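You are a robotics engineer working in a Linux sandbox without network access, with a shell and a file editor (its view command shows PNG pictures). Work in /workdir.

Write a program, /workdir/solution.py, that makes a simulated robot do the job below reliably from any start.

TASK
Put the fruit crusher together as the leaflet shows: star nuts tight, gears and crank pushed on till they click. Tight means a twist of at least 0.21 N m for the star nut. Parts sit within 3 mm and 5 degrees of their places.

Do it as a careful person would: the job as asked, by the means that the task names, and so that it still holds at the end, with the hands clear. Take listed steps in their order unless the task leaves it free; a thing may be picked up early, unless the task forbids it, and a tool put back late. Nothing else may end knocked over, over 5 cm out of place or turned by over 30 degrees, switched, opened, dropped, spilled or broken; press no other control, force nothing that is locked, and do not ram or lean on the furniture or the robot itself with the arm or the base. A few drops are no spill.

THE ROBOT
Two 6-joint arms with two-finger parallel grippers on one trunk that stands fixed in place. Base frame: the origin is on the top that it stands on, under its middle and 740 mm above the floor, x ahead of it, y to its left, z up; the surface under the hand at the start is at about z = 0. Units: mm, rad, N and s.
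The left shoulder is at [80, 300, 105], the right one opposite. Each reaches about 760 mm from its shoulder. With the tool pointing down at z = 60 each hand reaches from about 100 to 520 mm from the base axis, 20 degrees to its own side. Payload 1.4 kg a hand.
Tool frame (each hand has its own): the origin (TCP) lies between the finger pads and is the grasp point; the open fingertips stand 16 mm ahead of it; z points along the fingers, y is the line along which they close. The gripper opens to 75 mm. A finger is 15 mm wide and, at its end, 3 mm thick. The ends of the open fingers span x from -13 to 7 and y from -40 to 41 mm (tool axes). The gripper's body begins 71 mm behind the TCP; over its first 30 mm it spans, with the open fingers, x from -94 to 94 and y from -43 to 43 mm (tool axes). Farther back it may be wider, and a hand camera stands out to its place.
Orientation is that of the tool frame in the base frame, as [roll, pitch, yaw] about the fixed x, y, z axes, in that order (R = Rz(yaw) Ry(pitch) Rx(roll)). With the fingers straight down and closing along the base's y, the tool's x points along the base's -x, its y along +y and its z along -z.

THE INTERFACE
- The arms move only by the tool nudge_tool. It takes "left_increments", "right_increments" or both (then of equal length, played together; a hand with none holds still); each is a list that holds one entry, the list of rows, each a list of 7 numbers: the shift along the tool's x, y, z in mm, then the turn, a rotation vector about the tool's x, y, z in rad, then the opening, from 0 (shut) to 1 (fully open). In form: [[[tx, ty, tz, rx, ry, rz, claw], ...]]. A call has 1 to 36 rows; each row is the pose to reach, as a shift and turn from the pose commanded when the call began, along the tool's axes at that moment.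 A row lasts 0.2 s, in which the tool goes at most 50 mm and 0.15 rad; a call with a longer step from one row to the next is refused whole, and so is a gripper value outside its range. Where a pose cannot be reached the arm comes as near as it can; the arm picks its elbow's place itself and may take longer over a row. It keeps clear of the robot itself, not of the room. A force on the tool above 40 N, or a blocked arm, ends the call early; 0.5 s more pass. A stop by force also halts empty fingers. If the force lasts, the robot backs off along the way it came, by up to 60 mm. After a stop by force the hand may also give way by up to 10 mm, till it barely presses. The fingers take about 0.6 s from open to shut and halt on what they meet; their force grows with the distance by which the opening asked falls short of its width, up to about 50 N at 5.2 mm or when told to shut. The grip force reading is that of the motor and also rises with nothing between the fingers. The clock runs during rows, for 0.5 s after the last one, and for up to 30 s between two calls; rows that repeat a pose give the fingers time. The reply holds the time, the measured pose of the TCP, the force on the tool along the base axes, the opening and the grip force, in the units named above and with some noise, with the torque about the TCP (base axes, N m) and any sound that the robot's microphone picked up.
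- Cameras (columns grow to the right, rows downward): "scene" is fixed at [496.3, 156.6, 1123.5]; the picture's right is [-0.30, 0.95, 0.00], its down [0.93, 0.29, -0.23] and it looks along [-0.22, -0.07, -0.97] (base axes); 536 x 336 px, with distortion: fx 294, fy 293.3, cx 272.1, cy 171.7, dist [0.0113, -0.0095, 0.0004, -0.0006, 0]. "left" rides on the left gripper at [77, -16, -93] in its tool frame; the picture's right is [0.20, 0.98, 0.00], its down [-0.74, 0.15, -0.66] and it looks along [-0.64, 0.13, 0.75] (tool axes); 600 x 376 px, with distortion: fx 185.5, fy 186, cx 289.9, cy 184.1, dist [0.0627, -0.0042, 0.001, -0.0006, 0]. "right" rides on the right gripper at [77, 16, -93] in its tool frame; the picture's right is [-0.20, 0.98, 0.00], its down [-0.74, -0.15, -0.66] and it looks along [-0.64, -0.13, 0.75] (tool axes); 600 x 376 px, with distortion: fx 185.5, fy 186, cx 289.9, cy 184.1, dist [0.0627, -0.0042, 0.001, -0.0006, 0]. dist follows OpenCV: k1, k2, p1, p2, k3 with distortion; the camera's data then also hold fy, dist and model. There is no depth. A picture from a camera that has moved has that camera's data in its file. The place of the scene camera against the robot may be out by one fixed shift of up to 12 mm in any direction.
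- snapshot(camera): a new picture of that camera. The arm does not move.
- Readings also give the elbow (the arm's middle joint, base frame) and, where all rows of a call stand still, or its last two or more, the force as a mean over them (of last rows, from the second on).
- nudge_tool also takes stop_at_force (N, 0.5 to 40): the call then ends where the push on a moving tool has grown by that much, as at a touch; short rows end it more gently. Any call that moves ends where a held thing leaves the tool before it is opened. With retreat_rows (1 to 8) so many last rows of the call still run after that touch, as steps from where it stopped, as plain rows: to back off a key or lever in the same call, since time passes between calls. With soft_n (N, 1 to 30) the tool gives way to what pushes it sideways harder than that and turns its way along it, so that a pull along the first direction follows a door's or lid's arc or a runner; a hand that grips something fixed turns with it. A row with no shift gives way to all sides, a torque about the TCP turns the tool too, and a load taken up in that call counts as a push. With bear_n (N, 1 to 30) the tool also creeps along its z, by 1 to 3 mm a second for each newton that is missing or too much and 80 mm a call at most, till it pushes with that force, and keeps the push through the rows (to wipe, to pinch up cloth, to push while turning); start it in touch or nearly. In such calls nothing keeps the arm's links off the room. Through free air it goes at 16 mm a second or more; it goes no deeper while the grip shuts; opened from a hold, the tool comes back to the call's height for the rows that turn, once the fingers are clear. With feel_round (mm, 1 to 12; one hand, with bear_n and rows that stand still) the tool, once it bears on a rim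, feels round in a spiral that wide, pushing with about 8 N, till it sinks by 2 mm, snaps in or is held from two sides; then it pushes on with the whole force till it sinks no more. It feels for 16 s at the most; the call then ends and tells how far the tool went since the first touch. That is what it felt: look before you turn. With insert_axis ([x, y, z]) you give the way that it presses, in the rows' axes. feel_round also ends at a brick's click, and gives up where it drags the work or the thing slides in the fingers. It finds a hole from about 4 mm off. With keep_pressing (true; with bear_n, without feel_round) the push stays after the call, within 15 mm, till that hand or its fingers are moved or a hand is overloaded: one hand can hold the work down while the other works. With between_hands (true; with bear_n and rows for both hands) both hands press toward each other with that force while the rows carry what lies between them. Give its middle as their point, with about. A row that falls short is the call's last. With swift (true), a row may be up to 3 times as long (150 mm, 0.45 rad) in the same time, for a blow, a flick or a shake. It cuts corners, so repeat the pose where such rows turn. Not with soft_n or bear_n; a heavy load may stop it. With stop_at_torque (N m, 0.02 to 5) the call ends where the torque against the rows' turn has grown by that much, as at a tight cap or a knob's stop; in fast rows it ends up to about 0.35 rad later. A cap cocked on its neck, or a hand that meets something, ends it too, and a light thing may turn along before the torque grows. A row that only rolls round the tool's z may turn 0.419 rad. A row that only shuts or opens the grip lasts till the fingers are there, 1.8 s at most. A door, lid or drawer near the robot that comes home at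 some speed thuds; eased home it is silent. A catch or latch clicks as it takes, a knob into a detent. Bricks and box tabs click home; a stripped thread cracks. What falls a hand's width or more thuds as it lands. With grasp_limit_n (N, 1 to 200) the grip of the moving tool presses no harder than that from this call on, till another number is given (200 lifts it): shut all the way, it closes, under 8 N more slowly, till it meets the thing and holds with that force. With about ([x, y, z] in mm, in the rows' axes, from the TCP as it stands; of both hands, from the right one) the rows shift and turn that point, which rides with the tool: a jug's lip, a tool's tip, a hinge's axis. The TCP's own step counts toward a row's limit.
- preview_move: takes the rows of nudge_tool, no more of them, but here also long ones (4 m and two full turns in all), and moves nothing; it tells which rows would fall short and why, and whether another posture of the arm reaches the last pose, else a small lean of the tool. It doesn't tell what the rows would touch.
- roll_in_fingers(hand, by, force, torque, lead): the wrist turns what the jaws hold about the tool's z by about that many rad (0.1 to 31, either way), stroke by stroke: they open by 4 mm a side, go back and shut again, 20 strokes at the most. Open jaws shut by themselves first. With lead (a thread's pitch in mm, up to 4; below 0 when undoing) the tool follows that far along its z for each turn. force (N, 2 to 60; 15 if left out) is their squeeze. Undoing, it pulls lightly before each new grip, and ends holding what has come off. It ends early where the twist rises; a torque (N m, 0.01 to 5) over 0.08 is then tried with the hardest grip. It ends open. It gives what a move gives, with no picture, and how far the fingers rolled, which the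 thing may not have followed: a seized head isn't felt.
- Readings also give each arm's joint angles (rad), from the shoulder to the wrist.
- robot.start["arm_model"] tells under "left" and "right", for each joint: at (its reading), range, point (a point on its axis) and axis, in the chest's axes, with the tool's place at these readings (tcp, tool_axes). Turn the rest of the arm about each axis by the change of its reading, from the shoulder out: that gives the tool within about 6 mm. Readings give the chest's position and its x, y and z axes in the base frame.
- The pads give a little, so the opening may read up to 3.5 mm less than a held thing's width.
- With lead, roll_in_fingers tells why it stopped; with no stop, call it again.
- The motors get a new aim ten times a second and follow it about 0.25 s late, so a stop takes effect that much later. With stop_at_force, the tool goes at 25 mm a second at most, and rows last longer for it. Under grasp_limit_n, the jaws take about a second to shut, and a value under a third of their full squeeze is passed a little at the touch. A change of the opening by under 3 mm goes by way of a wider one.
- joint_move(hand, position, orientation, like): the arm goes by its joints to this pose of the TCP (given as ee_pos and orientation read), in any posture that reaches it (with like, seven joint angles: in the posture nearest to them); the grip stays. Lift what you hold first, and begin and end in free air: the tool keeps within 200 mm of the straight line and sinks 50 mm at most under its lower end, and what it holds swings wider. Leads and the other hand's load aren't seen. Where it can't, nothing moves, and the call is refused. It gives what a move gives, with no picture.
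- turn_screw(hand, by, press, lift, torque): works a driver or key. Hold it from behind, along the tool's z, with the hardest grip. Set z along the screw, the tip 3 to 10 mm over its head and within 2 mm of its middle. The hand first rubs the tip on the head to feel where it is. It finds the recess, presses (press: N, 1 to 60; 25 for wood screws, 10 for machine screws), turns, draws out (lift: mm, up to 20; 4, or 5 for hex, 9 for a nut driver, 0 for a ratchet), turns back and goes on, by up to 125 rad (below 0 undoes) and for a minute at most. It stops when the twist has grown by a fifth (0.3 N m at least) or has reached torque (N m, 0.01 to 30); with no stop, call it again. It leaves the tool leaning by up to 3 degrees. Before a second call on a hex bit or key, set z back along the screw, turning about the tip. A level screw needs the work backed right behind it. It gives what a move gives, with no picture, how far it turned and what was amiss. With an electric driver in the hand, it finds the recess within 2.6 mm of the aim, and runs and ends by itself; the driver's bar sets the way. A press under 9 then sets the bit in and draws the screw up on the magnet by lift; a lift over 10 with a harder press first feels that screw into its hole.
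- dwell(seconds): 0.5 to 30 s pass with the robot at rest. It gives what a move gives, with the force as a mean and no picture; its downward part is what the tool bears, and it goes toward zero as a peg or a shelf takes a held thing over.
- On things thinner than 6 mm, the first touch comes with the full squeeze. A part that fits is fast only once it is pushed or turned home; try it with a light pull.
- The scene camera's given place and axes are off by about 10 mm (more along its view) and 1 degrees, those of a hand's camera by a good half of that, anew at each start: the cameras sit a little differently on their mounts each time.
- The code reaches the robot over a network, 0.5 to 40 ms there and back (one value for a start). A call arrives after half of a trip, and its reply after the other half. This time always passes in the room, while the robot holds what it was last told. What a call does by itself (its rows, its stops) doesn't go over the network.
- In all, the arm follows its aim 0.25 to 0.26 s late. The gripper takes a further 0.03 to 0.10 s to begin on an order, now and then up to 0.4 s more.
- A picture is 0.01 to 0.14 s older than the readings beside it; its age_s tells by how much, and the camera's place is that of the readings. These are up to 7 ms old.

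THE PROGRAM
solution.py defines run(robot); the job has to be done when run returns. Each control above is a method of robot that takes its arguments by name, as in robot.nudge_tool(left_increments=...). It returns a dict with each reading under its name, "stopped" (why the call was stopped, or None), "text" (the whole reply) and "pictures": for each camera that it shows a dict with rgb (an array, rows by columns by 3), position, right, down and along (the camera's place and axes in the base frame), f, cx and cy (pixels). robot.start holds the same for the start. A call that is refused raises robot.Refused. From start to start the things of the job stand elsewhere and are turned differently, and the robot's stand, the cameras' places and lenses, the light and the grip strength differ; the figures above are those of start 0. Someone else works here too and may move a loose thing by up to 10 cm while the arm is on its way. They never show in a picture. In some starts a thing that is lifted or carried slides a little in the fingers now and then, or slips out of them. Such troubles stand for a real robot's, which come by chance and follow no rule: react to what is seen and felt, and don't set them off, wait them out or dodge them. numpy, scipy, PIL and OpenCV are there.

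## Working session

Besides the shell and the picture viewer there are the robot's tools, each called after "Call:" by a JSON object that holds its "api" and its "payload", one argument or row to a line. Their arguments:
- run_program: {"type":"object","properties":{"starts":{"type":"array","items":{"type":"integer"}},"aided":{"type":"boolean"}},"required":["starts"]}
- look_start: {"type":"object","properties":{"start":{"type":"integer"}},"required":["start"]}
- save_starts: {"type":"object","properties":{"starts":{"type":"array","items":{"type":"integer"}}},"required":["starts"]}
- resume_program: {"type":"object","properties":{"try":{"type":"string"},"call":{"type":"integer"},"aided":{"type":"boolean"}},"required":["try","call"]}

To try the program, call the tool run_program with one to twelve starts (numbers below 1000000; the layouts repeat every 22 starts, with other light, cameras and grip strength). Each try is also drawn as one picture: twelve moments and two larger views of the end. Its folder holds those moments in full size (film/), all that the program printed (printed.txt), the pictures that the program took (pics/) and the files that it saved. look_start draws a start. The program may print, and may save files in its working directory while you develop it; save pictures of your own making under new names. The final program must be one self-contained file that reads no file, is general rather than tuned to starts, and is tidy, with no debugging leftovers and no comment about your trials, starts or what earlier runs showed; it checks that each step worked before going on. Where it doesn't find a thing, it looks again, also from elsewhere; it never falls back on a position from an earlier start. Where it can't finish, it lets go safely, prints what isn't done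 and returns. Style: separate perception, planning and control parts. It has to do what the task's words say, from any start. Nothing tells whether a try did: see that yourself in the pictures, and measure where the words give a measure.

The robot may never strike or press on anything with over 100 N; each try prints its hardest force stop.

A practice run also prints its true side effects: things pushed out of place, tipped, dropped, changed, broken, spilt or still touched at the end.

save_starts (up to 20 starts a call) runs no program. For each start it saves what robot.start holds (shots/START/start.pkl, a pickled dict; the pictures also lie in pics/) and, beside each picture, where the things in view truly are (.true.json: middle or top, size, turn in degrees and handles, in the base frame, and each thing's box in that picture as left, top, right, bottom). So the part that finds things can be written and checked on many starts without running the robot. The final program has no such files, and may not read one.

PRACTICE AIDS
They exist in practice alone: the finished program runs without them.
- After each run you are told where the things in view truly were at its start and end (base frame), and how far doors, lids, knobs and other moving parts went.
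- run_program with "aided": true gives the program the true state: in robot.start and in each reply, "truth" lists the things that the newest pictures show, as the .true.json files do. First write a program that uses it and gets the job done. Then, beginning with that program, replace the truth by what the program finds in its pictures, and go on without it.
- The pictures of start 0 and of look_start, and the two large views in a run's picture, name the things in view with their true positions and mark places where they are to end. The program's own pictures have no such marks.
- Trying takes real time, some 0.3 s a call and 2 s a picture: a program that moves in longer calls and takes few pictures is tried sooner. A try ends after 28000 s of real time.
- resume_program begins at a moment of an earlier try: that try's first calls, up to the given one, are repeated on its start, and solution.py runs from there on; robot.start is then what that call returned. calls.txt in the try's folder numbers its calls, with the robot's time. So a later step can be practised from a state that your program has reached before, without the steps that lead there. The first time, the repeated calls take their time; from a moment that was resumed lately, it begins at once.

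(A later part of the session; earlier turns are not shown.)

```bash
cd /workdir; cat src/g_world.py src/f_belief.py src/k_space.py
```

```text
# ======================================================================
# The world as the robot believes it to be
# ======================================================================

WORK_AREA = ((80, 560), (-620, 700))


def about_middle(shape, room_pose, covariance):
    """The covariance of a shape's twist, from one in the room's axes about its middle."""
    a = adjoint(shift(*shape.middle) @ pose(room_pose[:3, :3].T))
    return a @ covariance @ a.T


class Thing(Body):
    def __init__(self, belief, kind):
        super().__init__(belief, None, np.eye(4), np.zeros((6, 6)))
        self.kind, self.shape, self.known, self.was_known = kind, kind.shape, False, False
        self.newly_lost, self.votes = False, 0.0

    @property
    def middle(self):
        return apply(self.pose, self.shape.middle)

    def put(self, parent, room_pose, covariance):
        """The covariance is given in the room's axes."""
        super().put(parent, room_pose, about_middle(self.shape, room_pose, covariance))
        self.known = self.was_known = True

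    def forget(self):
        """The thing's pose is kept only as the place where it was last seen."""
        self.put(None, self.pose, np.zeros((6, 6)))
        self.known, self.newly_lost, self.votes = False, True, 0.0

    def overlaps(self, other):
        if norm(self.middle - other.middle) > self.shape.radius + other.shape.radius:
            return False
        small, large = sorted((self, other), key=lambda thing: thing.shape.radius)
        points = apply(inverse(large.pose) @ small.pose, small.shape.skin(small.shape.radius / 8))
        return large.shape.outside_by(points).min() < -2.5 or norm(self.middle - other.middle) < small.shape.radius / 2

    def about_middle(self, covariance):
        """The covariance of the thing's twist, from one in the room's axes."""
        return about_middle(self.shape, self.pose, covariance)

    def about_parent(self, covariance):
        """The covariance of the thing's twist, from one in its parent's axes."""
        a = adjoint(inverse(self.local))
        return a @ covariance @ a.T


class Hand(Linkage):
    """An arm with its gripper."""

    def __init__(self, belief, chest, name):
        super().__init__(belief, chest, SIDES[name])
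        self.name, self.camera_shape = name, camera_shape(SIDES[name])
        self.gap, self.held, self.grip, self.gripped_gap = FULL_GAP, None, None, 0.0

    def fingers(self, tool, gap):
        return [(finger, tool @ shift(y=sign * gap / 2)) for finger, sign in zip(FINGERS, SIGNS)]

    @property
    def has_lost_part(self):
        return bool(self.held) and self.gap < 0.4 * self.gripped_gap

    def grip_slack(self, millimetres, degrees):
        """The covariance of a shift of the held part between the pads, which leave it play mostly along themselves."""
        across = degrees * (0.1 if self.held.kind.small and self.grip.mounts else 0.4)
        spin = spread(0, (0, 0, degrees * (self.held.kind in (NUT, CRANK))))
        return self.held.about_parent(spread(millimetres * np.array([1, 0.2, 1]), (across, degrees, across))) + spin

    def bodies(self, motors=None):
        """The shapes of the whole arm, each with its pose, as it stands or at other joint angles."""
        motors = self.motors if motors is None else motors
        tool, links = self.tool_at(motors), self.links_at(motors)
        return (self.fingers(tool, self.gap) + [(PALM, tool), (self.camera_shape, tool)]
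                + [(shape, links[k]) for k, shape in LINK_SHAPES.items()])


class World:
    def __init__(self):
        self.belief = Belief()
        chest = Body(self.belief, None, shift(z=105) @ rot_y(-1 * DEG), spread((5, 4, 3.5), (0.6, 1.0, 1.8)))
        self.hands = [Hand(self.belief, chest, name) for name in SIDES]
        self.things = []
        self.board, self.frame = self.add(BOARD), self.add(FRAME)
        self.board.local = shift(330, 0, BOARD_TOP)

    def add(self, kind):
        self.things.append(Thing(self.belief, kind))
        return self.things[-1]

    @property
    def unseen_height(self):
        """How high the things may stand whose places are not known."""
        return max((BOARD_TOP + thing.kind.height for thing in self.things if not thing.known), default=0.0)

    def bodies(self, but=None):
        """The shapes of the known things on the board, each with its pose."""
        return [(thing.shape, thing.pose) for thing in self.things if thing.known and thing not in (but, self.board)]

    def other(self, hand):
        return self.hands[hand is self.hands[0]]

    def holder(self, thing):
        return next((hand for hand in self.hands if hand.held is thing), None)

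    def beyond_board(self, point):
        """How far a point lies beyond the board's nearest edge, and the way out over that edge."""
        local = apply(inverse(self.board.pose), point)[:2]
        beyond = np.abs(local) - self.board.shape.high[:2]
        return beyond.max(), self.board.pose[:3, beyond.argmax()] * np.sign(local[beyond.argmax()])

    def ground(self, point):
        return BOARD_TOP if not self.board.known or self.beyond_board(point)[0] < 0 else 0.0

    def has_room(self, thing):
        """Whether a thing stays out of the known ones."""
        return not any(thing.overlaps(other) for other in self.things if other.known and other is not self.board)
# ======================================================================
# Belief: one Kalman filter over the robot's errors and the things' poses
# ======================================================================

def spread(millimetres, degrees):
    """The covariance of a twist, from standard deviations along and about the three axes."""
    return np.diag(np.r_[np.broadcast_to(millimetres, 3), np.broadcast_to(degrees, 3) * DEG] ** 2)


def in_axes_of(t, covariance):
    """Re-expresses the covariance of a twist in the axes of t, about the same point."""
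    a = adjoint(pose(t[:3, :3].T))
    return a @ covariance @ a.T


class Belief:
    def __init__(self):
        self.covariance, self.unknowns = np.zeros((0, 0)), []

    def add(self, unknown, covariance):
        unknown.index = slice(len(self.covariance), len(self.covariance) + 6)
        self.unknowns.append(unknown)
        self.covariance = np.pad(self.covariance, (0, 6))
        self.loosen(unknown, covariance)

    def loosen(self, unknown, covariance, keep=1.0):
        """Keeps that share of the unknown's error and adds a new error to it."""
        self.covariance[unknown.index] *= keep
        self.covariance[:, unknown.index] *= keep
        self.covariance[unknown.index, unknown.index] += covariance

    def keep_first(self, count):
        """Forgets the unknowns that were added after so many."""
        self.unknowns, self.covariance = self.unknowns[:count], self.covariance[:6 * count, :6 * count].copy()

    def covariance_of(self, jacobian):
        return jacobian @ self.covariance @ jacobian.T

    def fuse(self, jacobian, information, pull):
        """Takes in a measurement of jacobian @ errors; pull() is information @ (measured - believed)."""
        shared = self.covariance @ jacobian.T
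        gain = shared @ np.linalg.inv(np.eye(6) + information @ jacobian @ shared)
        self.covariance -= gain @ information @ shared.T
        self.covariance = (self.covariance + self.covariance.T) / 2
        done = np.zeros(len(gain))
        for _ in range(2):
            correction = gain @ (pull() + information @ jacobian @ done) - done
            done += correction
            for unknown in self.unknowns:
                unknown.correct(correction[unknown.index])


class Offsets:
    """One error for each joint of an arm."""

    def __init__(self, belief, deviations):
        self.values = np.zeros(6)
        belief.add(self, np.diag(np.square(deviations)))

    def correct(self, change):
        self.values = self.values + change


class Body:
    """A pose on a parent (None is the room), known up to a small twist in its own axes."""

    def __init__(self, belief, parent, local, covariance):
        self.belief, self.parent, self.local = belief, parent, local
        belief.add(self, covariance)

    @property
    def pose(self):
        return self.parent.pose @ self.local if self.parent else self.local

    def correct(self, change):
        self.local = self.local @ from_twist(change)

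    def jacobian(self):
        """How the body moves in the room with each of the belief's errors."""
        jacobian = self.parent.jacobian() if self.parent else np.zeros((6, len(self.belief.covariance)))
        jacobian[:, self.index] += adjoint(self.pose)
        return jacobian

    def jacobian_from(self, other):
        """How the body moves against another one, in its own axes."""
        return adjoint(inverse(self.pose)) @ (self.jacobian() - other.jacobian())

    def frozen(self):
        """A body that stays where this one is now, and shares its present error."""
        jacobian = adjoint(inverse(self.pose)) @ self.jacobian()
        shared = jacobian @ self.belief.covariance
        twin = Body(self.belief, None, self.pose, shared @ jacobian.T)
        self.belief.covariance[twin.index, :-6], self.belief.covariance[:-6, twin.index] = shared, shared.T
        return twin

    def put(self, parent, room_pose, covariance):
        """Forgets the earlier pose."""
        self.parent, self.local = parent, inverse(parent.pose) @ room_pose if parent else room_pose
        self.belief.loosen(self, covariance, keep=0.0)


class Linkage:
    """Where an arm truly is, from the angles that its motors read."""

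    SAG = np.array([0, 0.9, 1.0, 6.5, 22, 0]) * 1e-3
    PLAY = np.array([2.8, 0.5, 0.4, 0.4, 1.0, 1.3]) * 1e-3
    WOBBLE = np.array([1.5, 1.2, 1.2, 2.0, 2.0, 2.0]) * 1e-3

    def __init__(self, belief, chest, side):
        self.belief, self.side = belief, side
        self.foot = Body(belief, chest, inverse(chest.local) @ shift(*arm_foot(side)), spread(1.2, 0.15))
        self.offsets = Offsets(belief, np.array([14, 14, 14, 55, 28, 38]) * 1e-3)
        self.wobble = Offsets(belief, self.WOBBLE)
        self.motors, self.bend = None, np.zeros(6)
        self.tool = Body(belief, self, shift(0.5, 0, 1.5), spread(0.8, 0.15))
        self.camera = Body(belief, self.tool, camera_mount(side), spread((4, 4, 6.5), 0.5))

    def read(self, motors, direction):
        """New motor angles; direction is the way each joint is being pulled, from -1 to 1."""
        if self.motors is not None:
            travel = np.abs(motors - self.motors).max()
            keep = math.exp(-travel / 0.5) * (0.95 if travel > 0.003 else 1.0)
            self.wobble.values = self.wobble.values * keep
            self.belief.loosen(self.wobble, np.diag(self.WOBBLE ** 2) * (1 - keep ** 2), keep)
        self.motors = motors
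        self.bend = self.SAG * gravity_torques(self.side, motors) - self.PLAY * direction

    @property
    def errors(self):
        return self.offsets.values + self.wobble.values + self.bend

    @property
    def base(self):
        return self.foot.pose @ shift(*-arm_foot(self.side))

    @property
    def pose(self):
        return self.base @ forward(self.side, self.motors + self.errors)

    def jacobian(self):
        jacobian = self.foot.jacobian()
        screws = adjoint(self.base) @ joint_screws(self.side, self.motors + self.errors)
        jacobian[:, self.offsets.index] += screws
        jacobian[:, self.wobble.index] += screws
        return jacobian

    def room(self, motors):
        """How far the joints are from the ends of their useful ranges, both as they are read and truly."""
        return np.minimum(joint_room(motors), joint_room(motors + self.errors) + 0.02)

    def eased(self, tool):
        """The tool's pose, leaned about the TCP by as much as the wrist needs to reach it."""
        for _ in range(4):
            motors = self.motors_for(tool)
            excess = motors[3] + max(self.errors[3] - 0.02, 0) - JOINT_HIGH[3] + 0.03
            if excess > 0:
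                tool = turned(tool, -1.3 * excess * self.links_at(motors)[3][:3, 1], tool[:3, 3])
        return tool

    def links_at(self, motors):
        base = self.base
        return [base @ link for link in link_poses(self.side, motors + self.errors)]

    def tool_at(self, motors):
        return self.base @ forward(self.side, motors + self.errors) @ self.tool.local

    def motors_for(self, tool):
        return backward(self.side, inverse(self.base) @ tool @ inverse(self.tool.local)) - self.errors


# ======================================================================
# Planning I: clearance and routes through free air
# ======================================================================

class Setback(Exception):
    """A step did not go as planned; the message says what was seen or felt."""


FAR = 30.0
HAND_HULL = np.vstack([PALM.corners, grid((-76, 6), (-48, 48), -60.7), PAD + 20 * Y, PAD - 20 * Y])


@functools.cache
def hand_skin(shape, fine):
    """Points on a part of the hand; the fine ones lie closest at the fingertips."""
    if not fine:
        return shape.skin(20)
    points = shape.skin(12)
    return np.vstack([points[points[:, 2] < -15], shape.skin(4)[shape.skin(4)[:, 2] > -15]]) if shape in FINGERS else points


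class Space:
    """What a hand has to keep clear of. Things that are not known may stand anywhere up to the floor.

    leeway is by how much the hand may seem to graze things where it takes or leaves a part.
    """

    def __init__(self, world, hand, ignore=(), other_arm=True, floor=0.0, leeway=0.0):
        self.world, self.hand, self.floor, self.leeway, self.bodies = world, hand, floor, leeway, []
        self.on_board = inverse(world.board.pose)
        self.add((thing.shape, thing.pose) for thing in world.things
                 if thing.known and thing not in ignore and thing.parent is not hand.tool and thing is not world.board)
        self.other_arm = world.other(hand).bodies() if other_arm else []
        self.add([(STAND, np.eye(4)), (BLOCK, world.board.pose)] + self.other_arm)

    def add(self, bodies):
        self.bodies += [(shape, inverse(placed), apply(placed, shape.corners)) for shape, placed in bodies]

    def height(self, points):
        """How far points are from the board, the table and the floor."""
        beside = (np.abs(apply(self.on_board, points)[..., :2]) - self.world.board.shape.high[:2]).max(-1)
        return np.minimum(points[..., 2] - self.floor, np.maximum(beside, points[..., 2] - BOARD_TOP))

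    def distances(self, points, far=FAR):
        """From each point to the nearest body, as far as far."""
        flat = points.reshape(-1, 3)
        result, low, high = np.full(len(flat), far), flat.min(0) - far, flat.max(0) + far
        for shape, back, corners in self.bodies:
            if (corners.max(0) > low).all() and (corners.min(0) < high).all():
                local = apply(back, flat)
                near = np.flatnonzero(((local > shape.low - far) & (local < shape.high + far)).all(1))
                if len(near):
                    result[near] = np.minimum(result[near], shape.outside_by(local[near]))
        return result.reshape(points.shape[:-1])

    def clearance(self, motors, gap, held=None, fine=False):
        """For a stack of joint angles, how far arm, hand and what it holds are from the bodies and from the floor."""
        hand = self.hand
        parts = hand.fingers(np.eye(4), gap) + [(PALM, np.eye(4)), (hand.camera_shape, np.eye(4))]
        skin = [apply(placed, hand_skin(shape, fine)) for shape, placed in parts]
        skin += [apply(held.local, held.shape.skin(15))] if held else []
        links = hand.links_at(motors)
        points = apply(links[5] @ shift(*TOOL_OUT) @ hand.tool.local, np.vstack(skin))
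        balls = np.stack([apply(links[link], middle) for link, middle in LINK_BALLS], 1)
        nearest = np.minimum(self.distances(points), LINK_SHAPES[1].outside_by(
            apply(inverse(links[1]), points).reshape(-1, 3)).reshape(points.shape[:-1])).min(1)
        nearest = np.minimum(nearest, self.distances(balls, FAR + LINK_RADIUS).min(1) - LINK_RADIUS)
        return nearest, np.minimum(self.height(points).min(1), self.height(balls).min(1) - LINK_RADIUS)

    def free(self, motors, gap, held=None, fine=False):
        return np.minimum(*self.clearance(motors, gap, held, fine))

    def route(self, start, goal, gap, held=None):
        """Joint angles to pass through from start to goal, keeping well clear except near those two."""
        hand, rng, ends = self.hand, np.random.default_rng(1), np.array([start, goal])
        tips, margins = hand.tool_at(ends)[:, :3, 3], self.free(ends, gap, held) - 2

        def clear(motors, slope):
            away = np.linalg.norm(hand.tool_at(motors)[:, None, :3, 3] - tips, axis=2)
            return self.free(motors, gap, held) > np.minimum((margins + slope * away).min(1), 6 + 70 * slope)

        @functools.cache
        def passable(a, b, slope):
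            path = np.linspace(stops[a], stops[b], int(sweep(stops[a], stops[b]) / 20) + 5)[1:-1]
            return all(clear(path[k::3], slope).all() for k in (1, 2, 0))

        stops = [start, goal]
        for end in ends:
            tool = hand.tool_at(end)
            stops += [hand.motors_for(moved(tool @ shift(z=-back), up * Z)) for back in (0, 40) for up in (30, 70, 130)]
            stops += [hand.motors_for(moved(tool, 40 * heading(k * PI / 2) + 80 * Z)) for k in range(4)]
            stops += [end - angle * np.eye(6)[1] for angle in (0.15, 0.35, 0.6)]
        middle = ends.mean(0) * [1, 0, 0, 0, 0, 1] + [0, -0.1, 1.3, 1.2, PI / 2, 0]
        stops += list(middle + np.linspace(0, 1, 14)[:, None] * rng.normal(0, [0.6, 0.3, 0.3, 0.2, 0.4, 0.6], (14, 6)))
        stops = np.array(stops[:2] + [stop for stop in stops[2:] if hand.room(stop) > -0.02])
        for slope in (0.2, 0.1, 0.01):
            lengths = sweep(stops[:, None], stops) + 150
            if not passable(0, 1, slope):
                lengths[:, 2 + np.flatnonzero(~clear(stops[2:], slope))] = np.inf
            for _ in range(400):
                before, way = dijkstra(lengths, indices=0, return_predecessors=True)[1], [1]
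                while way[0] > 0:
                    way.insert(0, before[way[0]])
                if way[0] < 0:
                    break
                blocked = next((leg for leg in zip(way, way[1:]) if not passable(*leg, slope)), None)
                if not blocked:
                    return list(stops[way[1:]])
                lengths[blocked] = np.inf
        raise Setback(f"no free way for the {hand.name} arm")


def sweep(a, b):
    """Roughly how far the hand's parts travel between two sets of joint angles."""
    return np.linalg.norm((b - a) * [480, 520, 430, 260, 190, 130], axis=-1)


def awkwardness(hand, motors):
    """A cost for postures near the joints' ends, with a folded wrist, or far stretched; infinite if out of reach."""
    room = hand.room(motors)
    cost = (8 * np.maximum(0.2 - room, 0) + 3 * np.maximum(np.abs(motors[..., 4] - PI / 2) - 0.9, 0)
            + 0.1 * np.abs(motors[..., 5]) + np.maximum(1.0 - motors[..., 2], 0))
    return np.where(room > 0.05, cost, np.inf)
```

```bash
cd /workdir; cat src/h_pictures.py; cat dev/harness.py dev/xfull.py
```

```text
# ======================================================================
# Perception I: pictures, and fitting a shape's edges to a picture
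# ======================================================================

POOR_FIT, GOOD_FIT, LIKELY_FIT, SURE_FIT = 0.27, 0.36, 0.46, 0.5


def soft_step(x):
    return 1 / (1 + np.exp(-np.clip(x, -20, 20)))


def tint_likeness(colours, board_colour, tint):
    """How much each colour looks like the tint, from 0 to 1, in the light that falls on the board."""
    logs = np.log((np.maximum(colours, 0) + 4) / (board_colour + 4).astype(np.float32))
    light, red, blue = logs[..., 1], logs[..., 0] - logs[..., 1], logs[..., 2] - logs[..., 1]
    if tint == "board":
        return soft_step((light + 0.2) / 0.12)
    if tint == "brass":
        return soft_step((0.5 * red - blue - 0.38) / 0.07)
    if tint == "red":
        return soft_step((red + 0.5 * blue - 0.33) / 0.06)
    green = soft_step((-red - 0.35 * blue - 0.14) / 0.035) * (colours[..., 0] < 235)
    if tint == "green":
        return green
    if tint == "black":
        dark = soft_step((-light - 1.0 + 1.5 * np.clip(blue - red, 0, 0.35)) / 0.12)
        return dark * (1 - green) * soft_step((0.3 - red) / 0.05) * soft_step((blue + 0.4) / 0.07)
    neutral = soft_step((blue - red - 0.18) / 0.04) * (1 - green)
    return neutral * soft_step((light + (0.65 if tint == "white" else 1.2)) / 0.13)


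class Picture:
    """An image with its lens; covers are the robot's parts, in the camera's axes."""

    def __init__(self, shot, camera):
        self.image = cv2.GaussianBlur(shot["rgb"].astype(np.float32), (0, 0), 0.6)
        self.size = np.array(self.image.shape[1::-1])
        self.focal = np.array([shot["f"], shot.get("fy", shot["f"])])
        self.centre = np.array([shot["cx"], shot["cy"]])
        self.distortion = np.array(shot.get("dist", np.zeros(5)))
        self.camera, self.covers, self.board_colour = camera, [], None

    @property
    def pose(self):
        return self.camera.pose

    def evidence_round(self, point, radius):
        pixels = self.project(apply(inverse(self.pose), point + radius * grid(SIGNS, SIGNS, (-0.5, 0.5))))
        return Evidence(self, pixels.min(0) - 6, pixels.max(0) + 6)

    def project(self, points):
        """The pixels of points that are given in the camera's axes."""
        depth = np.maximum(points[..., 2], 1e-3)
        x, y = points[..., 0] / depth, points[..., 1] / depth
        k1, k2, p1, p2, _ = self.distortion
        r2 = np.minimum(x * x + y * y, 6)
        gain = 1 + k1 * r2 + k2 * r2 * r2
        return np.stack([x * gain + 2 * p1 * x * y + p2 * (r2 + 2 * x * x),
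                         y * gain + p1 * (r2 + 2 * y * y) + 2 * p2 * x * y], -1) * self.focal + self.centre

    def in_sight(self, points, covers, margin=1.0):
        """Which of the points, given in the camera's axes, are in the image and behind no cover."""
        pixels = self.project(points)
        seen = (points[:, 2] > 20) & (pixels > 3).all(1) & (pixels < self.size - 4).all(1)
        for shape, placed in covers:
            if seen.any():
                back = inverse(placed)
                seen[seen] = ~shape.hides(back[:3, 3], apply(back, points[seen]), margin)
        return seen

    def colours(self, pixels):
        """The colours at a two-dimensional array of pixels."""
        return cv2.remap(self.image, pixels.astype(np.float32), None, cv2.INTER_CUBIC, borderMode=cv2.BORDER_REPLICATE)

    def likeness(self, colours, tint):
        return tint_likeness(colours, self.board_colour, tint)


class Evidence:
    """Maps of the edges and tints in a part of a picture, to score many placings of a contour at once."""

    def __init__(self, picture, low, high):
        self.picture, self.low = picture, np.clip(low, 0, picture.size - 4).astype(int)
        high = np.clip(high, self.low + 4, picture.size).astype(int)
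        self.crop, self.maps = picture.image[self.low[1]:high[1], self.low[0]:high[0]], {}
        dx, dy = (cv2.Sobel(self.crop, cv2.CV_32F, *order, scale=1 / 8) for order in ((1, 0), (0, 1)))
        xx, xy, yy = (cv2.transform(product, np.ones((1, 3))) for product in (dx * dx, dx * dy, dy * dy))
        slopes = [np.sqrt(np.maximum(c * c * xx + 2 * c * s * xy + s * s * yy, 0))
                  for c, s, _ in (map(float, heading(k * PI / 6)) for k in range(6))]
        self.layers = {None: [slope / (slope + 10) for slope in slopes]}

    def read(self, tint, blur, layer, pixels):
        """Values from a blurred map of a tint, or with no tint from those of the edges' six directions."""
        if tint not in self.layers:
            self.layers[tint] = [self.picture.likeness(self.crop, tint)]
        if (tint, blur) not in self.maps:
            self.maps[tint, blur] = np.array([np.pad(cv2.GaussianBlur(values, (0, 0), blur), 1)
                                              for values in self.layers[tint]])
        at = np.clip(pixels + (1.5 - self.low).astype(np.float32), 0, np.float32(self.crop.shape[1::-1]) + 1)
        return self.maps[tint, blur][layer, at[..., 1].astype(np.int32), at[..., 0].astype(np.int32)]

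    def scores(self, contour, pixels, blur):
        """How well the contour fits with its points at each of these sets of pixels."""
        pixels, weights = pixels.astype(np.float32), (contour.weights / contour.weights.sum()).astype(np.float32)
        layer = np.round(np.arctan2(contour.normals[:, 1], contour.normals[:, 0]) / (PI / 6)).astype(int) % 6
        scores = self.read(None, blur, layer, pixels) @ weights
        for tint in set(contour.edges.tints[contour.rim]):
            rim = contour.rim & (contour.edges.tints == tint)
            step = ((0.8 + 0.6 * blur) * contour.normals[rim]).astype(np.float32)
            inside, outside = (self.read(TINTS[tint], blur, 0, pixels[:, rim] + k * step) for k in (-1, 1))
            scores += 0.7 * (inside - outside) @ weights[rim]
        return scores


class Contour:
    """The edges that a shape would show in a picture, and how they move with a twist of the shape."""

    def __init__(self, picture, shape, placed, covers, most=350):
        eye = inverse(placed)[:3, 3]
        edges, outline = shape.edges_seen_from(eye)
        seen = picture.in_sight(apply(placed, edges.points), covers)
        self.share = edges.lengths[seen].sum() / max(edges.lengths.sum(), 1e-6)
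        stride = max(int(math.ceil(seen.sum() / most)), 1)
        index = np.flatnonzero(seen)[::stride]
        self.picture, self.edges, outline = picture, edges[index], outline[index]
        self.outward = unit(self.edges.normals.sum(1))
        self.move_to(placed)
        rays = self.edges.points - eye
        beside = unit(np.cross(rays, self.edges.directions))
        beside *= np.sign((beside * self.outward).sum(1))[:, None]
        passing = rays + beside * np.linalg.norm(rays, axis=1, keepdims=True) * 2 / picture.focal[0]
        self.rim = outline & (self.edges.tints > 0) & ~shape.hides(eye, eye + 3 * passing, 0.0)
        self.outward = np.where(outline[:, None], beside, self.outward)
        self.move_to(placed)
        self.length = stride * self.lengths.sum()
        self.weights = np.minimum(stride * self.lengths, 6) * self.edges.crispness * np.where(outline, 1, 0.6)

    def move_to(self, placed):
        points = self.edges.points
        self.pixels = self.picture.project(apply(placed, points))
        shifted = self.picture.project(apply(placed, points + 0.05 * np.eye(3)[:, None]))
        by_shift = np.moveaxis(shifted - self.pixels, 0, -1) / 0.05
        self.jacobian = np.concatenate([by_shift, np.cross(points[:, None], by_shift)], -1)
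        along = np.einsum("nij,nj->ni", by_shift, self.edges.directions)
        self.lengths = np.linalg.norm(along, axis=1) * self.edges.lengths
        normals = unit(np.c_[-along[:, 1], along[:, 0]])
        self.normals = normals * np.where(np.einsum("ni,nij,nj->n", normals, by_shift, self.outward) < 0, -1, 1)[:, None]
        self.slopes = np.einsum("ni,nij->nj", self.normals, self.jacobian)

    def likeness(self, colours):
        """For colours that are sampled across each edge, how much they look like its tint."""
        result = np.zeros(colours.shape[:2], np.float32)
        for tint in set(self.edges.tints[self.rim]):
            rows = self.rim & (self.edges.tints == tint)
            result[rows] = self.picture.likeness(colours[rows], TINTS[tint])
        return result

    def nearest_edges(self, reach):
        """For each point the way to the likeliest edge along its normal, that edge's clarity, and the tint's fall."""
        steps = np.arange(-math.ceil(2 * reach) - 2.5, math.ceil(2 * reach) + 2.6, 0.5)
        across = self.pixels[:, None] + self.normals[:, None] * steps[:, None]
        along = np.c_[self.normals[:, 1], -self.normals[:, 0]][:, None]
        colours = sum(self.picture.colours(across + k * along) for k in (-1, 0, 1)) / 3
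        slope = np.linalg.norm(colours[:, 2:] - colours[:, :-2], axis=2)[:, 1:-1]
        likeness = self.likeness(colours)
        fall = likeness[:, :-6] - likeness[:, 6:]
        before, here, after, steps = slope[:, :-2], slope[:, 1:-1], slope[:, 2:], steps[3:-3]
        appeal = np.sqrt(here) * np.exp(-0.5 * (steps / (1.5 * reach)) ** 2) * (1 + 1.5 * np.clip(fall, -0.4, 1))
        appeal[(here < before) | (here <= after) | (here < 2.5)] = 0
        rows, best = np.arange(len(appeal)), appeal.argmax(1)
        a, b, c = before[rows, best], here[rows, best], after[rows, best]
        found = appeal[rows, best] > 0
        ways = np.where(found, steps[best] + 0.25 * (a - c) / np.minimum(a - 2 * b + c, -1e-6), 0)
        return ways, found * b / (b + 6), fall[:, len(steps) // 2]

    def search(self, covariance, rng):
        """The twist, within the covariance, that lays the edges best on the picture."""
        wander, prior = self.wander(covariance), np.linalg.inv(covariance)
        evidence = Evidence(self.picture, self.pixels.min(0) - 3 * wander - 8, self.pixels.max(0) + 3 * wander + 8)
        mean, scatter = np.zeros(6), covariance
        for blur in np.geomspace(np.clip(wander / 2.5, 1, 4), 0.7, 3 if wander < 4 else 6):
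            twists = rng.multivariate_normal(mean, scatter, 400 if wander < 4 else 900, method="cholesky")
            twists[0] = mean
            pixels = (twists @ self.jacobian.reshape(-1, 6).T).reshape(len(twists), -1, 2) + self.pixels
            scores = evidence.scores(self, pixels, blur) - 0.002 * ((twists @ prior) * twists).sum(1)
            elite = twists[np.argsort(-scores)[:25]]
            mean, scatter = elite[:6].mean(0), 1.3 * np.cov(elite.T) + 1e-4 * covariance
        return mean

    def wander(self, covariance):
        """By how many pixels the edges may be off."""
        return math.sqrt(np.percentile(((self.slopes @ covariance) * self.slopes).sum(1), 85))


@dataclass
class Sighting:
    """A shape's pose in a camera's axes, with what the picture tells about it and how well it fits."""
    placed: np.ndarray
    information: np.ndarray = field(default_factory=lambda: np.zeros((6, 6)))
    pull: np.ndarray = field(default_factory=lambda: np.zeros(6))
    edges: float = 0.0
    tint: float = 0.0
    share: float = 0.0
    length: float = 0.0

    @property
    def score(self):
        return 0.7 * self.edges + 0.3 * self.tint

    @property
    def seen(self):
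        return self.score > GOOD_FIT and self.length > 40

    @property
    def absent(self):
        """Enough of the shape should show, and does not."""
        return self.score < POOR_FIT and self.length > 100


def measure_edges(contour, reach):
    """The ways to the picture's edges, and the weight of each in a least-squares fit."""
    ways, clarity, _ = contour.nearest_edges(reach)
    return ways, clarity * contour.weights / (6 * (0.25 * reach + 0.1) ** 2)


def robust(weights, residuals, reach):
    return weights / (1 + (residuals / (0.7 * reach)) ** 2) ** 2


def judge(contour, placed):
    """The sighting of a shape at the pose that its contour is in."""
    ways, clarity, fall = contour.nearest_edges(0.7)
    weights = robust(clarity * contour.weights / (6 * 0.28 ** 2), ways, 0.7)
    hits = np.minimum(1.6 * clarity, 1) * np.exp(-0.5 * (ways / 0.6) ** 2)
    edges = np.average(hits, weights=contour.weights)
    rim = contour.rim & (contour.weights > 0)
    tint = np.average(fall[rim], weights=contour.weights[rim]) if rim.sum() > 4 else edges
    return Sighting(placed, (contour.slopes.T * weights) @ contour.slopes, contour.slopes.T @ (weights * ways),
                    edges, tint, contour.share, contour.length)


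def fit_shape(picture, shape, expected, covariance, covers, rng):
    """Finds the shape near its expected pose in the camera's axes; covariance is that of a twist of it."""
    contour = Contour(picture, shape, expected, covers, most=130)
    if len(contour.pixels) < 12:
        return Sighting(expected, share=contour.share)
    placed, prior = expected, np.linalg.inv(covariance)
    if contour.wander(covariance) > 1.0:
        placed = expected @ from_twist(contour.search(covariance, rng))
    contour = Contour(picture, shape, placed, covers)
    for count, reach in enumerate((2.0, 1.5, 1.0, 0.8, 0.7)):
        if len(contour.pixels) < 12:
            return Sighting(expected, share=contour.share)
        ways, weights = measure_edges(contour, reach)
        strayed, step = to_twist(inverse(expected) @ placed), np.zeros(6)
        for _ in range(4):
            weighted = contour.slopes.T * robust(weights, ways - contour.slopes @ step, reach)
            step = np.linalg.solve(weighted @ contour.slopes + prior, weighted @ ways - prior @ strayed)
        placed = placed @ from_twist(step)
        if count == 1:
            contour = Contour(picture, shape, placed, covers)
        else:
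            contour.move_to(placed)
    return judge(contour, placed)




# ---------------------------------------------------------------- development harness
import pickle, time, traceback, os
np.set_printoptions(precision=1, suppress=True, linewidth=200)
LOGF = None
def log(*a):
    global LOGF
    if LOGF is None: LOGF = open('log.txt', 'w')
    print(f'{CLOCK[0]:6.1f}', *a, file=LOGF, flush=True)
LIMIT = [2600, 4500]; T0 = time.time(); CLOCK = [0.0]; COUNT = {'calls': 0, 'pics': 0}; TRUTH = [None]
class Spy:
    def __init__(s, robot): s.robot = robot; s.start = robot.start; s.Refused = robot.Refused; s.f = open('replies.pkl', 'wb'); pickle.dump(('start', {}, robot.start), s.f); s.last = robot.start
    def __getattr__(s, name):
        def call(**kw):
            if CLOCK[0] > LIMIT[0] or time.time() - T0 > LIMIT[1]: raise SystemError('time cap')
            r = getattr(s.robot, name)(**kw); COUNT['calls'] += 1
            if name == 'snapshot': COUNT['pics'] += 1; TRUTH[0] = r.get('truth'); SEEN.append(TRUTH[0] or [])
            else: s.last = r
            CLOCK[0] = r.get('clock', CLOCK[0])
            keep = dict(r)
            if 'pictures' in r: keep['pictures'] = {k: dict(p, rgb=cv2.imencode('.png', p['rgb'], [cv2.IMWRITE_PNG_COMPRESSION, 1])[1]) for k, p in r['pictures'].items()}
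            pickle.dump((name, kw, keep), s.f); s.f.flush()
            odd = [l for l in r['text'].split('\n') if not l.startswith(('clock', 'left', 'right', 'chest', 'taken'))]
            if odd or r['stopped']: log(f"   #{COUNT['calls']} {name}:", r['stopped'], *odd)
            return r
        return call
def tw(a, b): return to_twist(inverse(a) @ b) * [1, 1, 1, 1 / DEG, 1 / DEG, 1 / DEG]
def overlay(picture, shape, placed, covers, name, text):
    c = Contour(picture, shape, placed, covers, 1200)
    mid = c.pixels.mean(0) if len(c.pixels) else picture.size / 2
    half = int(np.clip(1.25 * np.abs(c.pixels - mid).max() if len(c.pixels) else 200, 30, 200)); sc = 160 / half
    M = np.array([[sc, 0, 160 - sc * mid[0]], [0, sc, 160 - sc * mid[1]]])
    im = cv2.warpAffine(((picture.image / 255).clip(0, 1) ** .65 * 255).astype(np.uint8)[:, :, ::-1].copy(), M, (320, 320), flags=cv2.INTER_CUBIC)
    for p in c.pixels @ M[:, :2].T + M[:, 2]: cv2.circle(im, (int(p[0] + .5), int(p[1] + .5)), 0, (255, 255, 0), -1)
    cv2.putText(im, text, (3, 14), 0, .45, (0, 255, 255), 1); os.makedirs('ov', exist_ok=True); cv2.imwrite(f'ov/{name}.jpg', im)
_follow = Eyes.follow; _sight = Eyes.sight; SIGHTS = []
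def sight(self, *a, **k): SIGHTS.append(_sight(self, *a, **k)); return SIGHTS[-1]
def follow(self, picture, thing, *a, **k):
    m = shift(*thing.shape.middle); e = thing.pose @ m; cam = picture.pose; SIGHTS.clear(); s = _follow(self, picture, thing, *a, **k)
    if s.length > 0:
        n = thing.kind.name.split()[-1]; d = cam @ s.placed @ m; who = [h.name[0] for h in self.world.hands if h.camera is picture.camera]
        log(f"   p{COUNT['pics']}{''.join(who)} {n} e{s.edges:.2f} t{s.tint:.2f} sh{s.share:.2f} len{s.length:.0f} d", d[:3, 3] - e[:3, 3], rotation_vector(d @ inverse(e)) / DEG, '' if s is SIGHTS[0] else f'WIDE from {SIGHTS[0].score:.2f}', '' if s.seen else 'UNSEEN')
        if thing.kind is not FRAME or s.score < .5 or COUNT['pics'] < 12: overlay(picture, thing.shape, s.placed, self.covers(picture, thing), f"{COUNT['pics']:03d}_{n}", f"p{COUNT['pics']} {n} {s.edges:.2f} {s.tint:.2f}")
    return s
Eyes.sight = sight; Eyes.follow = follow
KN = {'pulp dish': DISH, 'bearing': BEARING, 'long-shafted roller': WHITE_ROLLER, 'short-shafted roller': BLACK_ROLLER, 'hopper': HOPPER, 'star nut': NUT, 'white gear': WHITE_GEAR, 'black gear': BLACK_GEAR, 'crank': CRANK}
def pose_from_truth(t):
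    n = t['name']; k = KN[n]; c = t['centre']; yaw = t['yaw'] * DEG; tilt = t['tilt']; R = rot_z(yaw)
    if 'roller' in n: R = R @ rot_x(-PI / 2)
    elif n in ('pulp dish', 'hopper'): R = R @ rot_z(-PI / 2)
    elif n == 'crank': R = R @ (rot_y(14 * DEG) if tilt < 45 else rot_x(PI / 2))
    elif n == 'bearing' and tilt > 45: R = R @ (rot_y(PI / 2) if t['foot_top_z'][1] - t['foot_top_z'][0] < 21 else rot_x(PI / 2))
    elif n == 'star nut': R = R @ rot_x(tilt * DEG) @ rot_z(.19)
    elif 'gear' in n: R = rot_y(tilt * DEG * (1 if c[0] > 330 else -1)) @ R
    return moved(R, np.array(c) - apply(R, k.shape.middle))
def truth_near(thing):
    c = [t for t in TRUTH[0] or [] if KN.get(t['name']) is thing.kind]
    if not c: return None
    t = min(c, key=lambda t: norm(t['centre'] - thing.middle)); f = [x['centre'] for x in TRUTH[0] if x['name'] == 'crusher frame']
    return (np.array(t['centre']) - (f[0] if f else 0) + ([0, 0, 58] if f else 0), t['yaw'], t['tilt'])
def put_truth(p, t):
    T = pose_from_truth(t); flat = t['tilt'] in (0, 90, 180)
    p.put(None, T, spread((1.5, 1.5, .3 if flat else 1.5), (.3, .3, 3) if flat else 4))
def truth_start(J, truth):
    W = J.world; tr = {t['name']: t for t in truth}; F = tr['crusher frame']['centre']
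    W.board.put(None, shift(*tr['crusher board']['centre'][:2], 12), spread((2, 2, .01), (.01, .01, .2))); W.frame.put(None, shift(F[0], F[1], 12), spread((.3, .3, .05), (.03, .03, .1)))
    for t in truth:
        if t['name'] in KN: put_truth([p for p in J.parts if p.kind is KN[t['name']] and not p.known][0], t)
    for p in J.parts:
        if not p.known: p.put(None, shift(500, -600 + 60 * J.parts.index(p), 0), spread(1, 1))
    J.scout.has_surveyed = True
def short_trace():
    import sys; t, e, tb = sys.exc_info(); return ' > '.join(f'{f.name}:{f.lineno}' for f in traceback.extract_tb(tb)[1:]) + f' {t.__name__} {e}'
def guarded(main):
    def run(robot):
        t0 = time.process_time()
        try: main(Spy(robot))
        except Exception: print(short_trace()); log(traceback.format_exc())
        print(f"clock {CLOCK[0]:.0f} cpu {time.process_time() - t0:.0f}", COUNT)
    return run
# ---- checkpoints for resume_program
def _statics():
    S = {}
    for n, v in list(globals().items()):
        if isinstance(v, (type, Kind, Shape)): S[n] = v
        if isinstance(v, Kind):
            S[n + '.shape'] = v.shape
            for i, g in enumerate(v.grips): S[f'{n}.g{i}'] = g
    return S
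def save_state(name, robot, obj):
    ids = {id(v): n for n, v in _statics().items()}; ids[id(robot)] = 'robot'
    class P(pickle.Pickler):
        def persistent_id(s, o): return ids.get(id(o))
    with open(f'state_{name}.pkl', 'wb') as f: P(f).dump(obj)
    log('STATE', name, 'call', COUNT['calls'])
def load_state(path, robot):
    S = _statics(); S['robot'] = robot
    class U(pickle.Unpickler):
        def persistent_load(s, n): return S[n]
    obj = U(open(path, 'rb')).load()
    if hasattr(type(robot.robot), 'sync'): robot.robot.sync(obj[0] if isinstance(obj, tuple) else obj)
    return obj
def traced(cls, names, say):
    for n in names:
        def make(f, n):
            def g(self, *a, **k):
                r = f(self, *a, **k); log(f' {n}', *[x for x in a if isinstance(x, (int, float))], *say(self)); return r
            return g
        if n in vars(cls): setattr(cls, n, make(vars(cls)[n], n))
def fit_say(F):
    r = F.handler.robot.last; n = F.hand.name
    return (inverse(F.frame.pose) @ F.part.pose)[:3, 3] - F.seat.local[:3, 3], rotation_vector(inverse(F.frame.pose) @ F.part.pose @ inverse(F.goal)) / DEG, 'F', np.array(r[n + '_wrist_force']), 'gap', F.hand.gap, truth_near(F.part)
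for c in [v for v in list(globals().values()) if isinstance(v, type) and issubclass(v, Fitting)]: traced(c, 'align poise push wiggle bring_home'.split(), fit_say)
traced(Tightening, 'strokes wrench'.split(), lambda T: (f'out {T.out:.1f} twist {T.twist:.2f} gap {T.hand.gap} rise {T.rise:.1f} angle {T.stroke.angle / DEG:.0f} F', T.arm.force, (inverse(T.tool()) @ T.hand.tool.pose)[:3, 3]))
_choose = Job.choose; _recover = Job.recover; _take = Handler.take; _settle = Arm.settle; _advance = Job.advance
def choose(J, seat):
    hop, part = _choose(J, seat); T = hop.target @ hop.grip.tool
    log('==', seat.name, hop.hand.name, 'held' if hop.hand.held else 'lies', part.middle, 'grip', hop.grip.tool[:3, 2], hop.grip.tool[:3, 3], 'final' if hop.final else 'rest', T[:3, 3], T[:3, 2], round(hop.cost, 1), f'cpu{time.process_time():.0f}'); return hop, part
def recover(J, e): log('!! SETBACK', e, short_trace()); _recover(J, e)
def take(H, hop, part): _take(H, hop, part); log(' took gap', hop.hand.gap, 'inhand', tw(inverse(hop.grip.tool), part.local), truth_near(part))
def settle(A, *a, **k):
    n = COUNT['calls']; m = _settle(A, *a, **k); log(f'   settle {m:.1f} in', COUNT['calls'] - n); return m
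def advance(J, seat):
    had = seat.part; _advance(J, seat); i = J.seats.index(seat)
    if seat.done: log('DONE', i, seat.name, tw(seat.nearest(seat.part.local), seat.part.local), truth_near(seat.part), frame_truth()); save_state(i, J.robot, J)
    elif seat.part and not had and seat.kind is NUT: save_state(f'{i}n', J.robot, J)
def frame_truth(): return [(t['centre'][:2], t['yaw']) for t in TRUTH[0] or [] if t['name'] == 'crusher frame']
SEEN = []
def all_truth(robot):
    out = []
    for T in SEEN[::-1] + [robot.start.get('truth') or []]:
        for t in T:
            if not any(u['name'] == t['name'] and (t['name'] not in ('bearing', 'star nut') or np.allclose(u['centre'], t['centre'], atol=5)) for u in out): out.append(t)
    return out
def survey_log(S):
    W = S.world; tr = all_truth(S.handler.robot); F = [t['centre'] for t in tr if t['name'] == 'crusher frame']; d = (np.array(F[0]) - W.frame.middle) * [1, 1, 0] if F else np.zeros(3)
    for th in W.things:
        c = [t for t in tr if KN.get(t['name']) is th.kind or t['name'] == 'crusher ' + th.kind.name]; o = ''
        if c:
            t = min(c, key=lambda t: norm(t['centre'] - th.middle)); o = th.middle + d - t['centre']
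            if t['name'] in KN: o = o, round(th.kind.angle_between(pose_from_truth(t), th.pose) / DEG), t['tilt']
        log('SURVEY' + ' ODD' * (isinstance(o, tuple) and (norm(o[0]) > 12 or o[1] > 20)), th.kind.name, th.known, th.middle, th.pose[2, :3], o)
Job.choose = choose; Job.recover = recover; Handler.take = take; Arm.settle = settle; Job.advance = advance
JOB = [None]
_persist = Job.persist; SKIP = [True]
def persist(J, step, is_done):
    ok = _persist(J, step, is_done); seat = getattr(step, 'args', [None])[0]
    if not ok and seat is not None:
        print('GAVE UP', J.seats.index(seat), seat.name); log('GAVE UP', seat.name)
        if SKIP[0] and J.seats.index(seat) >= 8 and _persist(J, J.withdraw, lambda: all(not h.held for h in J.world.hands)): return True
    return ok
Job.persist = persist
_survey = Scout.survey; _further = Scout.look_further; _again = Scout.find_again; _adopt = Finder.adopt
def survey(S):
    _survey(S); survey_log(S); print(f"survey {CLOCK[0]:.0f}s pics {COUNT['pics']} cpu {time.process_time():.0f} unknown", [t.kind.name for t in S.world.things if not t.known]); save_state('s', S.handler.robot, JOB[0])
def look_further(S, F, hints):
    _further(S, F, hints); p = F.album[-1]; p.number = COUNT['pics']
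    log('view', p.pose[:3, 3], p.pose[:3, 2], f'cpu{time.process_time():.0f}', [t.kind.name for t in S.world.things if not t.known] if F.studied else '', [(g.kind.name, g.middle.round().tolist(), round(g.support, 2)) for g in sorted(F.guesses, key=lambda g: -g.support)[:4]])
def adopt(F, g):
    th = F.missing(g.kind)[0]; _adopt(F, g); log('adopt', g.kind.name, g.middle, g.pose[2, :3], round(g.support, 2), len(g.sightings), truth_near(th))
Scout.survey = survey; Scout.look_further = look_further; Finder.adopt = adopt
_forget = Thing.forget; _ends = Eyes.tell_ends_apart
def forget(th): log('FORGET', th.kind.name, th.middle, traceback.extract_stack()[-2].name); _forget(th)
def ends(E, th, s):
    z = th.pose[:3, 2].copy(); _ends(E, th, s)
    if z @ th.pose[:3, 2] < 0: log('FLIP', th.kind.name, th.pose[:3, 2], round(th.votes, 2))
Thing.forget = forget; Eyes.tell_ends_apart = ends
def main(robot):
    Job.MOST_SETBACKS = 4; JOB[0] = Job(robot); JOB[0].run()
run = guarded(main)
```

```bash
cd /workdir; grep -h "JOINT_LOW\b.*=\|JOINT_HIGH.*=" src/e_kinematics.py; cat dev/lg.sh dev/ed.py dev/par.sh; for s in 3 16; do grep -a "adopt bear\|SURVEY.*bear\|SURVEY.*board" runs/022_start$s/log.txt | cut -c1-200; done; cat dev/p6.py
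```

```text
JOINT_LOW = np.array([-2.583, -1.536, 0.035, -1.536, 0.035, -2.059])
JOINT_HIGH = np.array([3.019, 2.059, 3.054, 1.536, 3.107, 2.059])
#!/bin/bash
# lg.sh run t0 t1 [maxlines]
awk -v a=$2 -v b=$3 '$1>=a && $1<=b' /workdir/runs/$1/log.txt | grep -v "${SKIP:-settle\|frame e\|hopper e\|board e\|STATE}" | sed 's/array//; s/np.float64//g; s/  */ /g; s/(\[/[/g; s/\])/]/g; s/\[ /[/g; s/ \]/]/g; s/nudge_tool: //; s/advance:[0-9]* > //g' | cut -c1-${W:-150} | head -${4:-80}
def sub(f,a,b):
    f='/workdir/'+f;s=open(f).read();assert s.count(a)==1,(f,s.count(a),a);open(f,'w').write(s.replace(a,b))
def cut(f,a,b,new):
    f='/workdir/'+f;s=open(f).read();assert s.count(a)==1,(f,s.count(a),a);i=s.index(a);j=s.index(b,i) if b else len(s);open(f,'w').write(s[:i]+new+s[j:])
#!/bin/bash
# par.sh script args... : one process per argument, two at a time
export OMP_NUM_THREADS=1 OPENBLAS_NUM_THREADS=1
s=$1; shift; rm -f /tmp/par_*.txt
printf '%s\n' "$@" | xargs -P2 -I{} sh -c "timeout 280 python $s {} > /tmp/par_{}.txt 2>&1"
for a in "$@"; do cat /tmp/par_$a.txt; done
  84.0 adopt bearing [ 475.4 -327.1   31.3] [-0. -0.  1.] 0.52 2 (array([ 191., -374.,   17.]), -135.0, 0)
  84.0 adopt bearing [475.4 175.   28.7] [-0. -0.  1.] 0.67 5 (array([181., 123.,  17.]), 90.0, 0)
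  84.0 adopt bearing [ 479.6 -113.6   26.7] [-0. -0.  1.] 1.35 5 (array([ 188., -163.,   17.]), -9.0, 0)
  84.0 adopt bearing [146.9 -31.6   3.2] [-1.  0.  0.] 0.37 2 (array([-143.,  -88.,   -3.]), -105.0, 90)
 145.0 SURVEY board True [332.5  63.2   6. ] [0. 0. 1.] [ 1.2 -1.2 -7. ]
 145.0 SURVEY bearing True [ 476.6 -324.8   29. ] [-0. -0.  1.] (array([-5.7, -5.2, -0. ]), 1, 0)
 145.0 SURVEY bearing True [474.9 175.1  29. ] [-0. -0.  1.] (array([ 2.6, -2.2, -0. ]), 1, 0)
 145.0 SURVEY bearing True [ 477.9 -113.    28.2] [-0. -0.  1.] (array([-1.4, -4.4, -0.8]), 1, 0)
 145.0 SURVEY bearing True [146.  -31.    3.5] [-1.  0.  0.] (array([-2.3,  2.6, -5.5]), 8, 90)
  87.1 adopt bearing [ 436.5 -107.2   28.9] [ 0. -0.  1.] 0.62 4 (array([152., -67.,  17.]), 45.0, 0)
  87.1 adopt bearing [ 473.7 -374.2   26.8] [0. 0. 1.] 0.53 2 (array([ 189., -335.,   17.]), -120.0, 0)
  87.1 adopt bearing [ 514.5 -207.6   15.4] [-0. -0.  1.] 0.53 2 (array([ 229., -167.,    5.]), -61.0, 0)
 121.0 adopt bearing [515.2 -78.1   9.7] [-1.   0.  -0.2] 0.29 3 (array([229., -37.,  -3.]), -61.0, 90)
 121.0 SURVEY board True [325.  -28.9   6. ] [ 0. -0.  1.] [ 0.9  1.3 -7. ]
 121.0 SURVEY bearing True [ 436.1 -107.2   29. ] [ 0. -0.  1.] (array([ 0. , -0.1,  0. ]), 1, 0)
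 121.0 SURVEY bearing True [ 472.7 -374.3   28.6] [0. 0. 1.] (array([-0.4,  0.8, -0.4]), 1, 0)
 121.0 SURVEY bearing True [ 513.4 -207.1   16.7] [-0. -0.  1.] (array([ 0.3,  0.1, -0.3]), 0, 0)
 121.0 SURVEY ODD bearing True [515.6 -78.    9.3] [-1.   0.  -0.2] (array([ 2.4, -0.8,  0.3]), 62, 90)
from al import *
run=sys.argv[1]
rb=Rb();rb.start=None;J=load_state(f'/workdir/runs/022_start{run}/state_3.pkl',rb);W=J.world;P=Planner(W)
seat=J.seats[4];part=[p for p in J.parts if p.kind is BEARING and not p.parent][0]
print(run,part.middle,part.pose[:3,:3].round(2).tolist(),'board',W.board.middle,W.beyond_board(part.middle),'rest',part.kind.nearest_rest(part.pose)[0])
for lee in (0,2):
    sp=P.spaces(part,lee);st=P.pick_station(sp,part,LIFT*Z)
    idx=np.argwhere(np.isfinite(st.costs));print('leeway',lee,'guess ok',len(idx))
    for i in idx: st.check(*i)
    idx=np.argwhere(np.isfinite(st.costs));print('checked ok',len(idx))
    for a,v,g in idx[np.argsort(st.costs[tuple(idx.T)])][:8]:
        G=BEARING.grips[g];T=st.tools[v,g];print('  ',a,v,g,G.width,G.tool[:3,2].round(2),G.tool[:3,3],'room z',T[:3,2].round(2),'y',T[:3,1].round(2),round(st.costs[a,v,g],1),round(G.cost,1))
```

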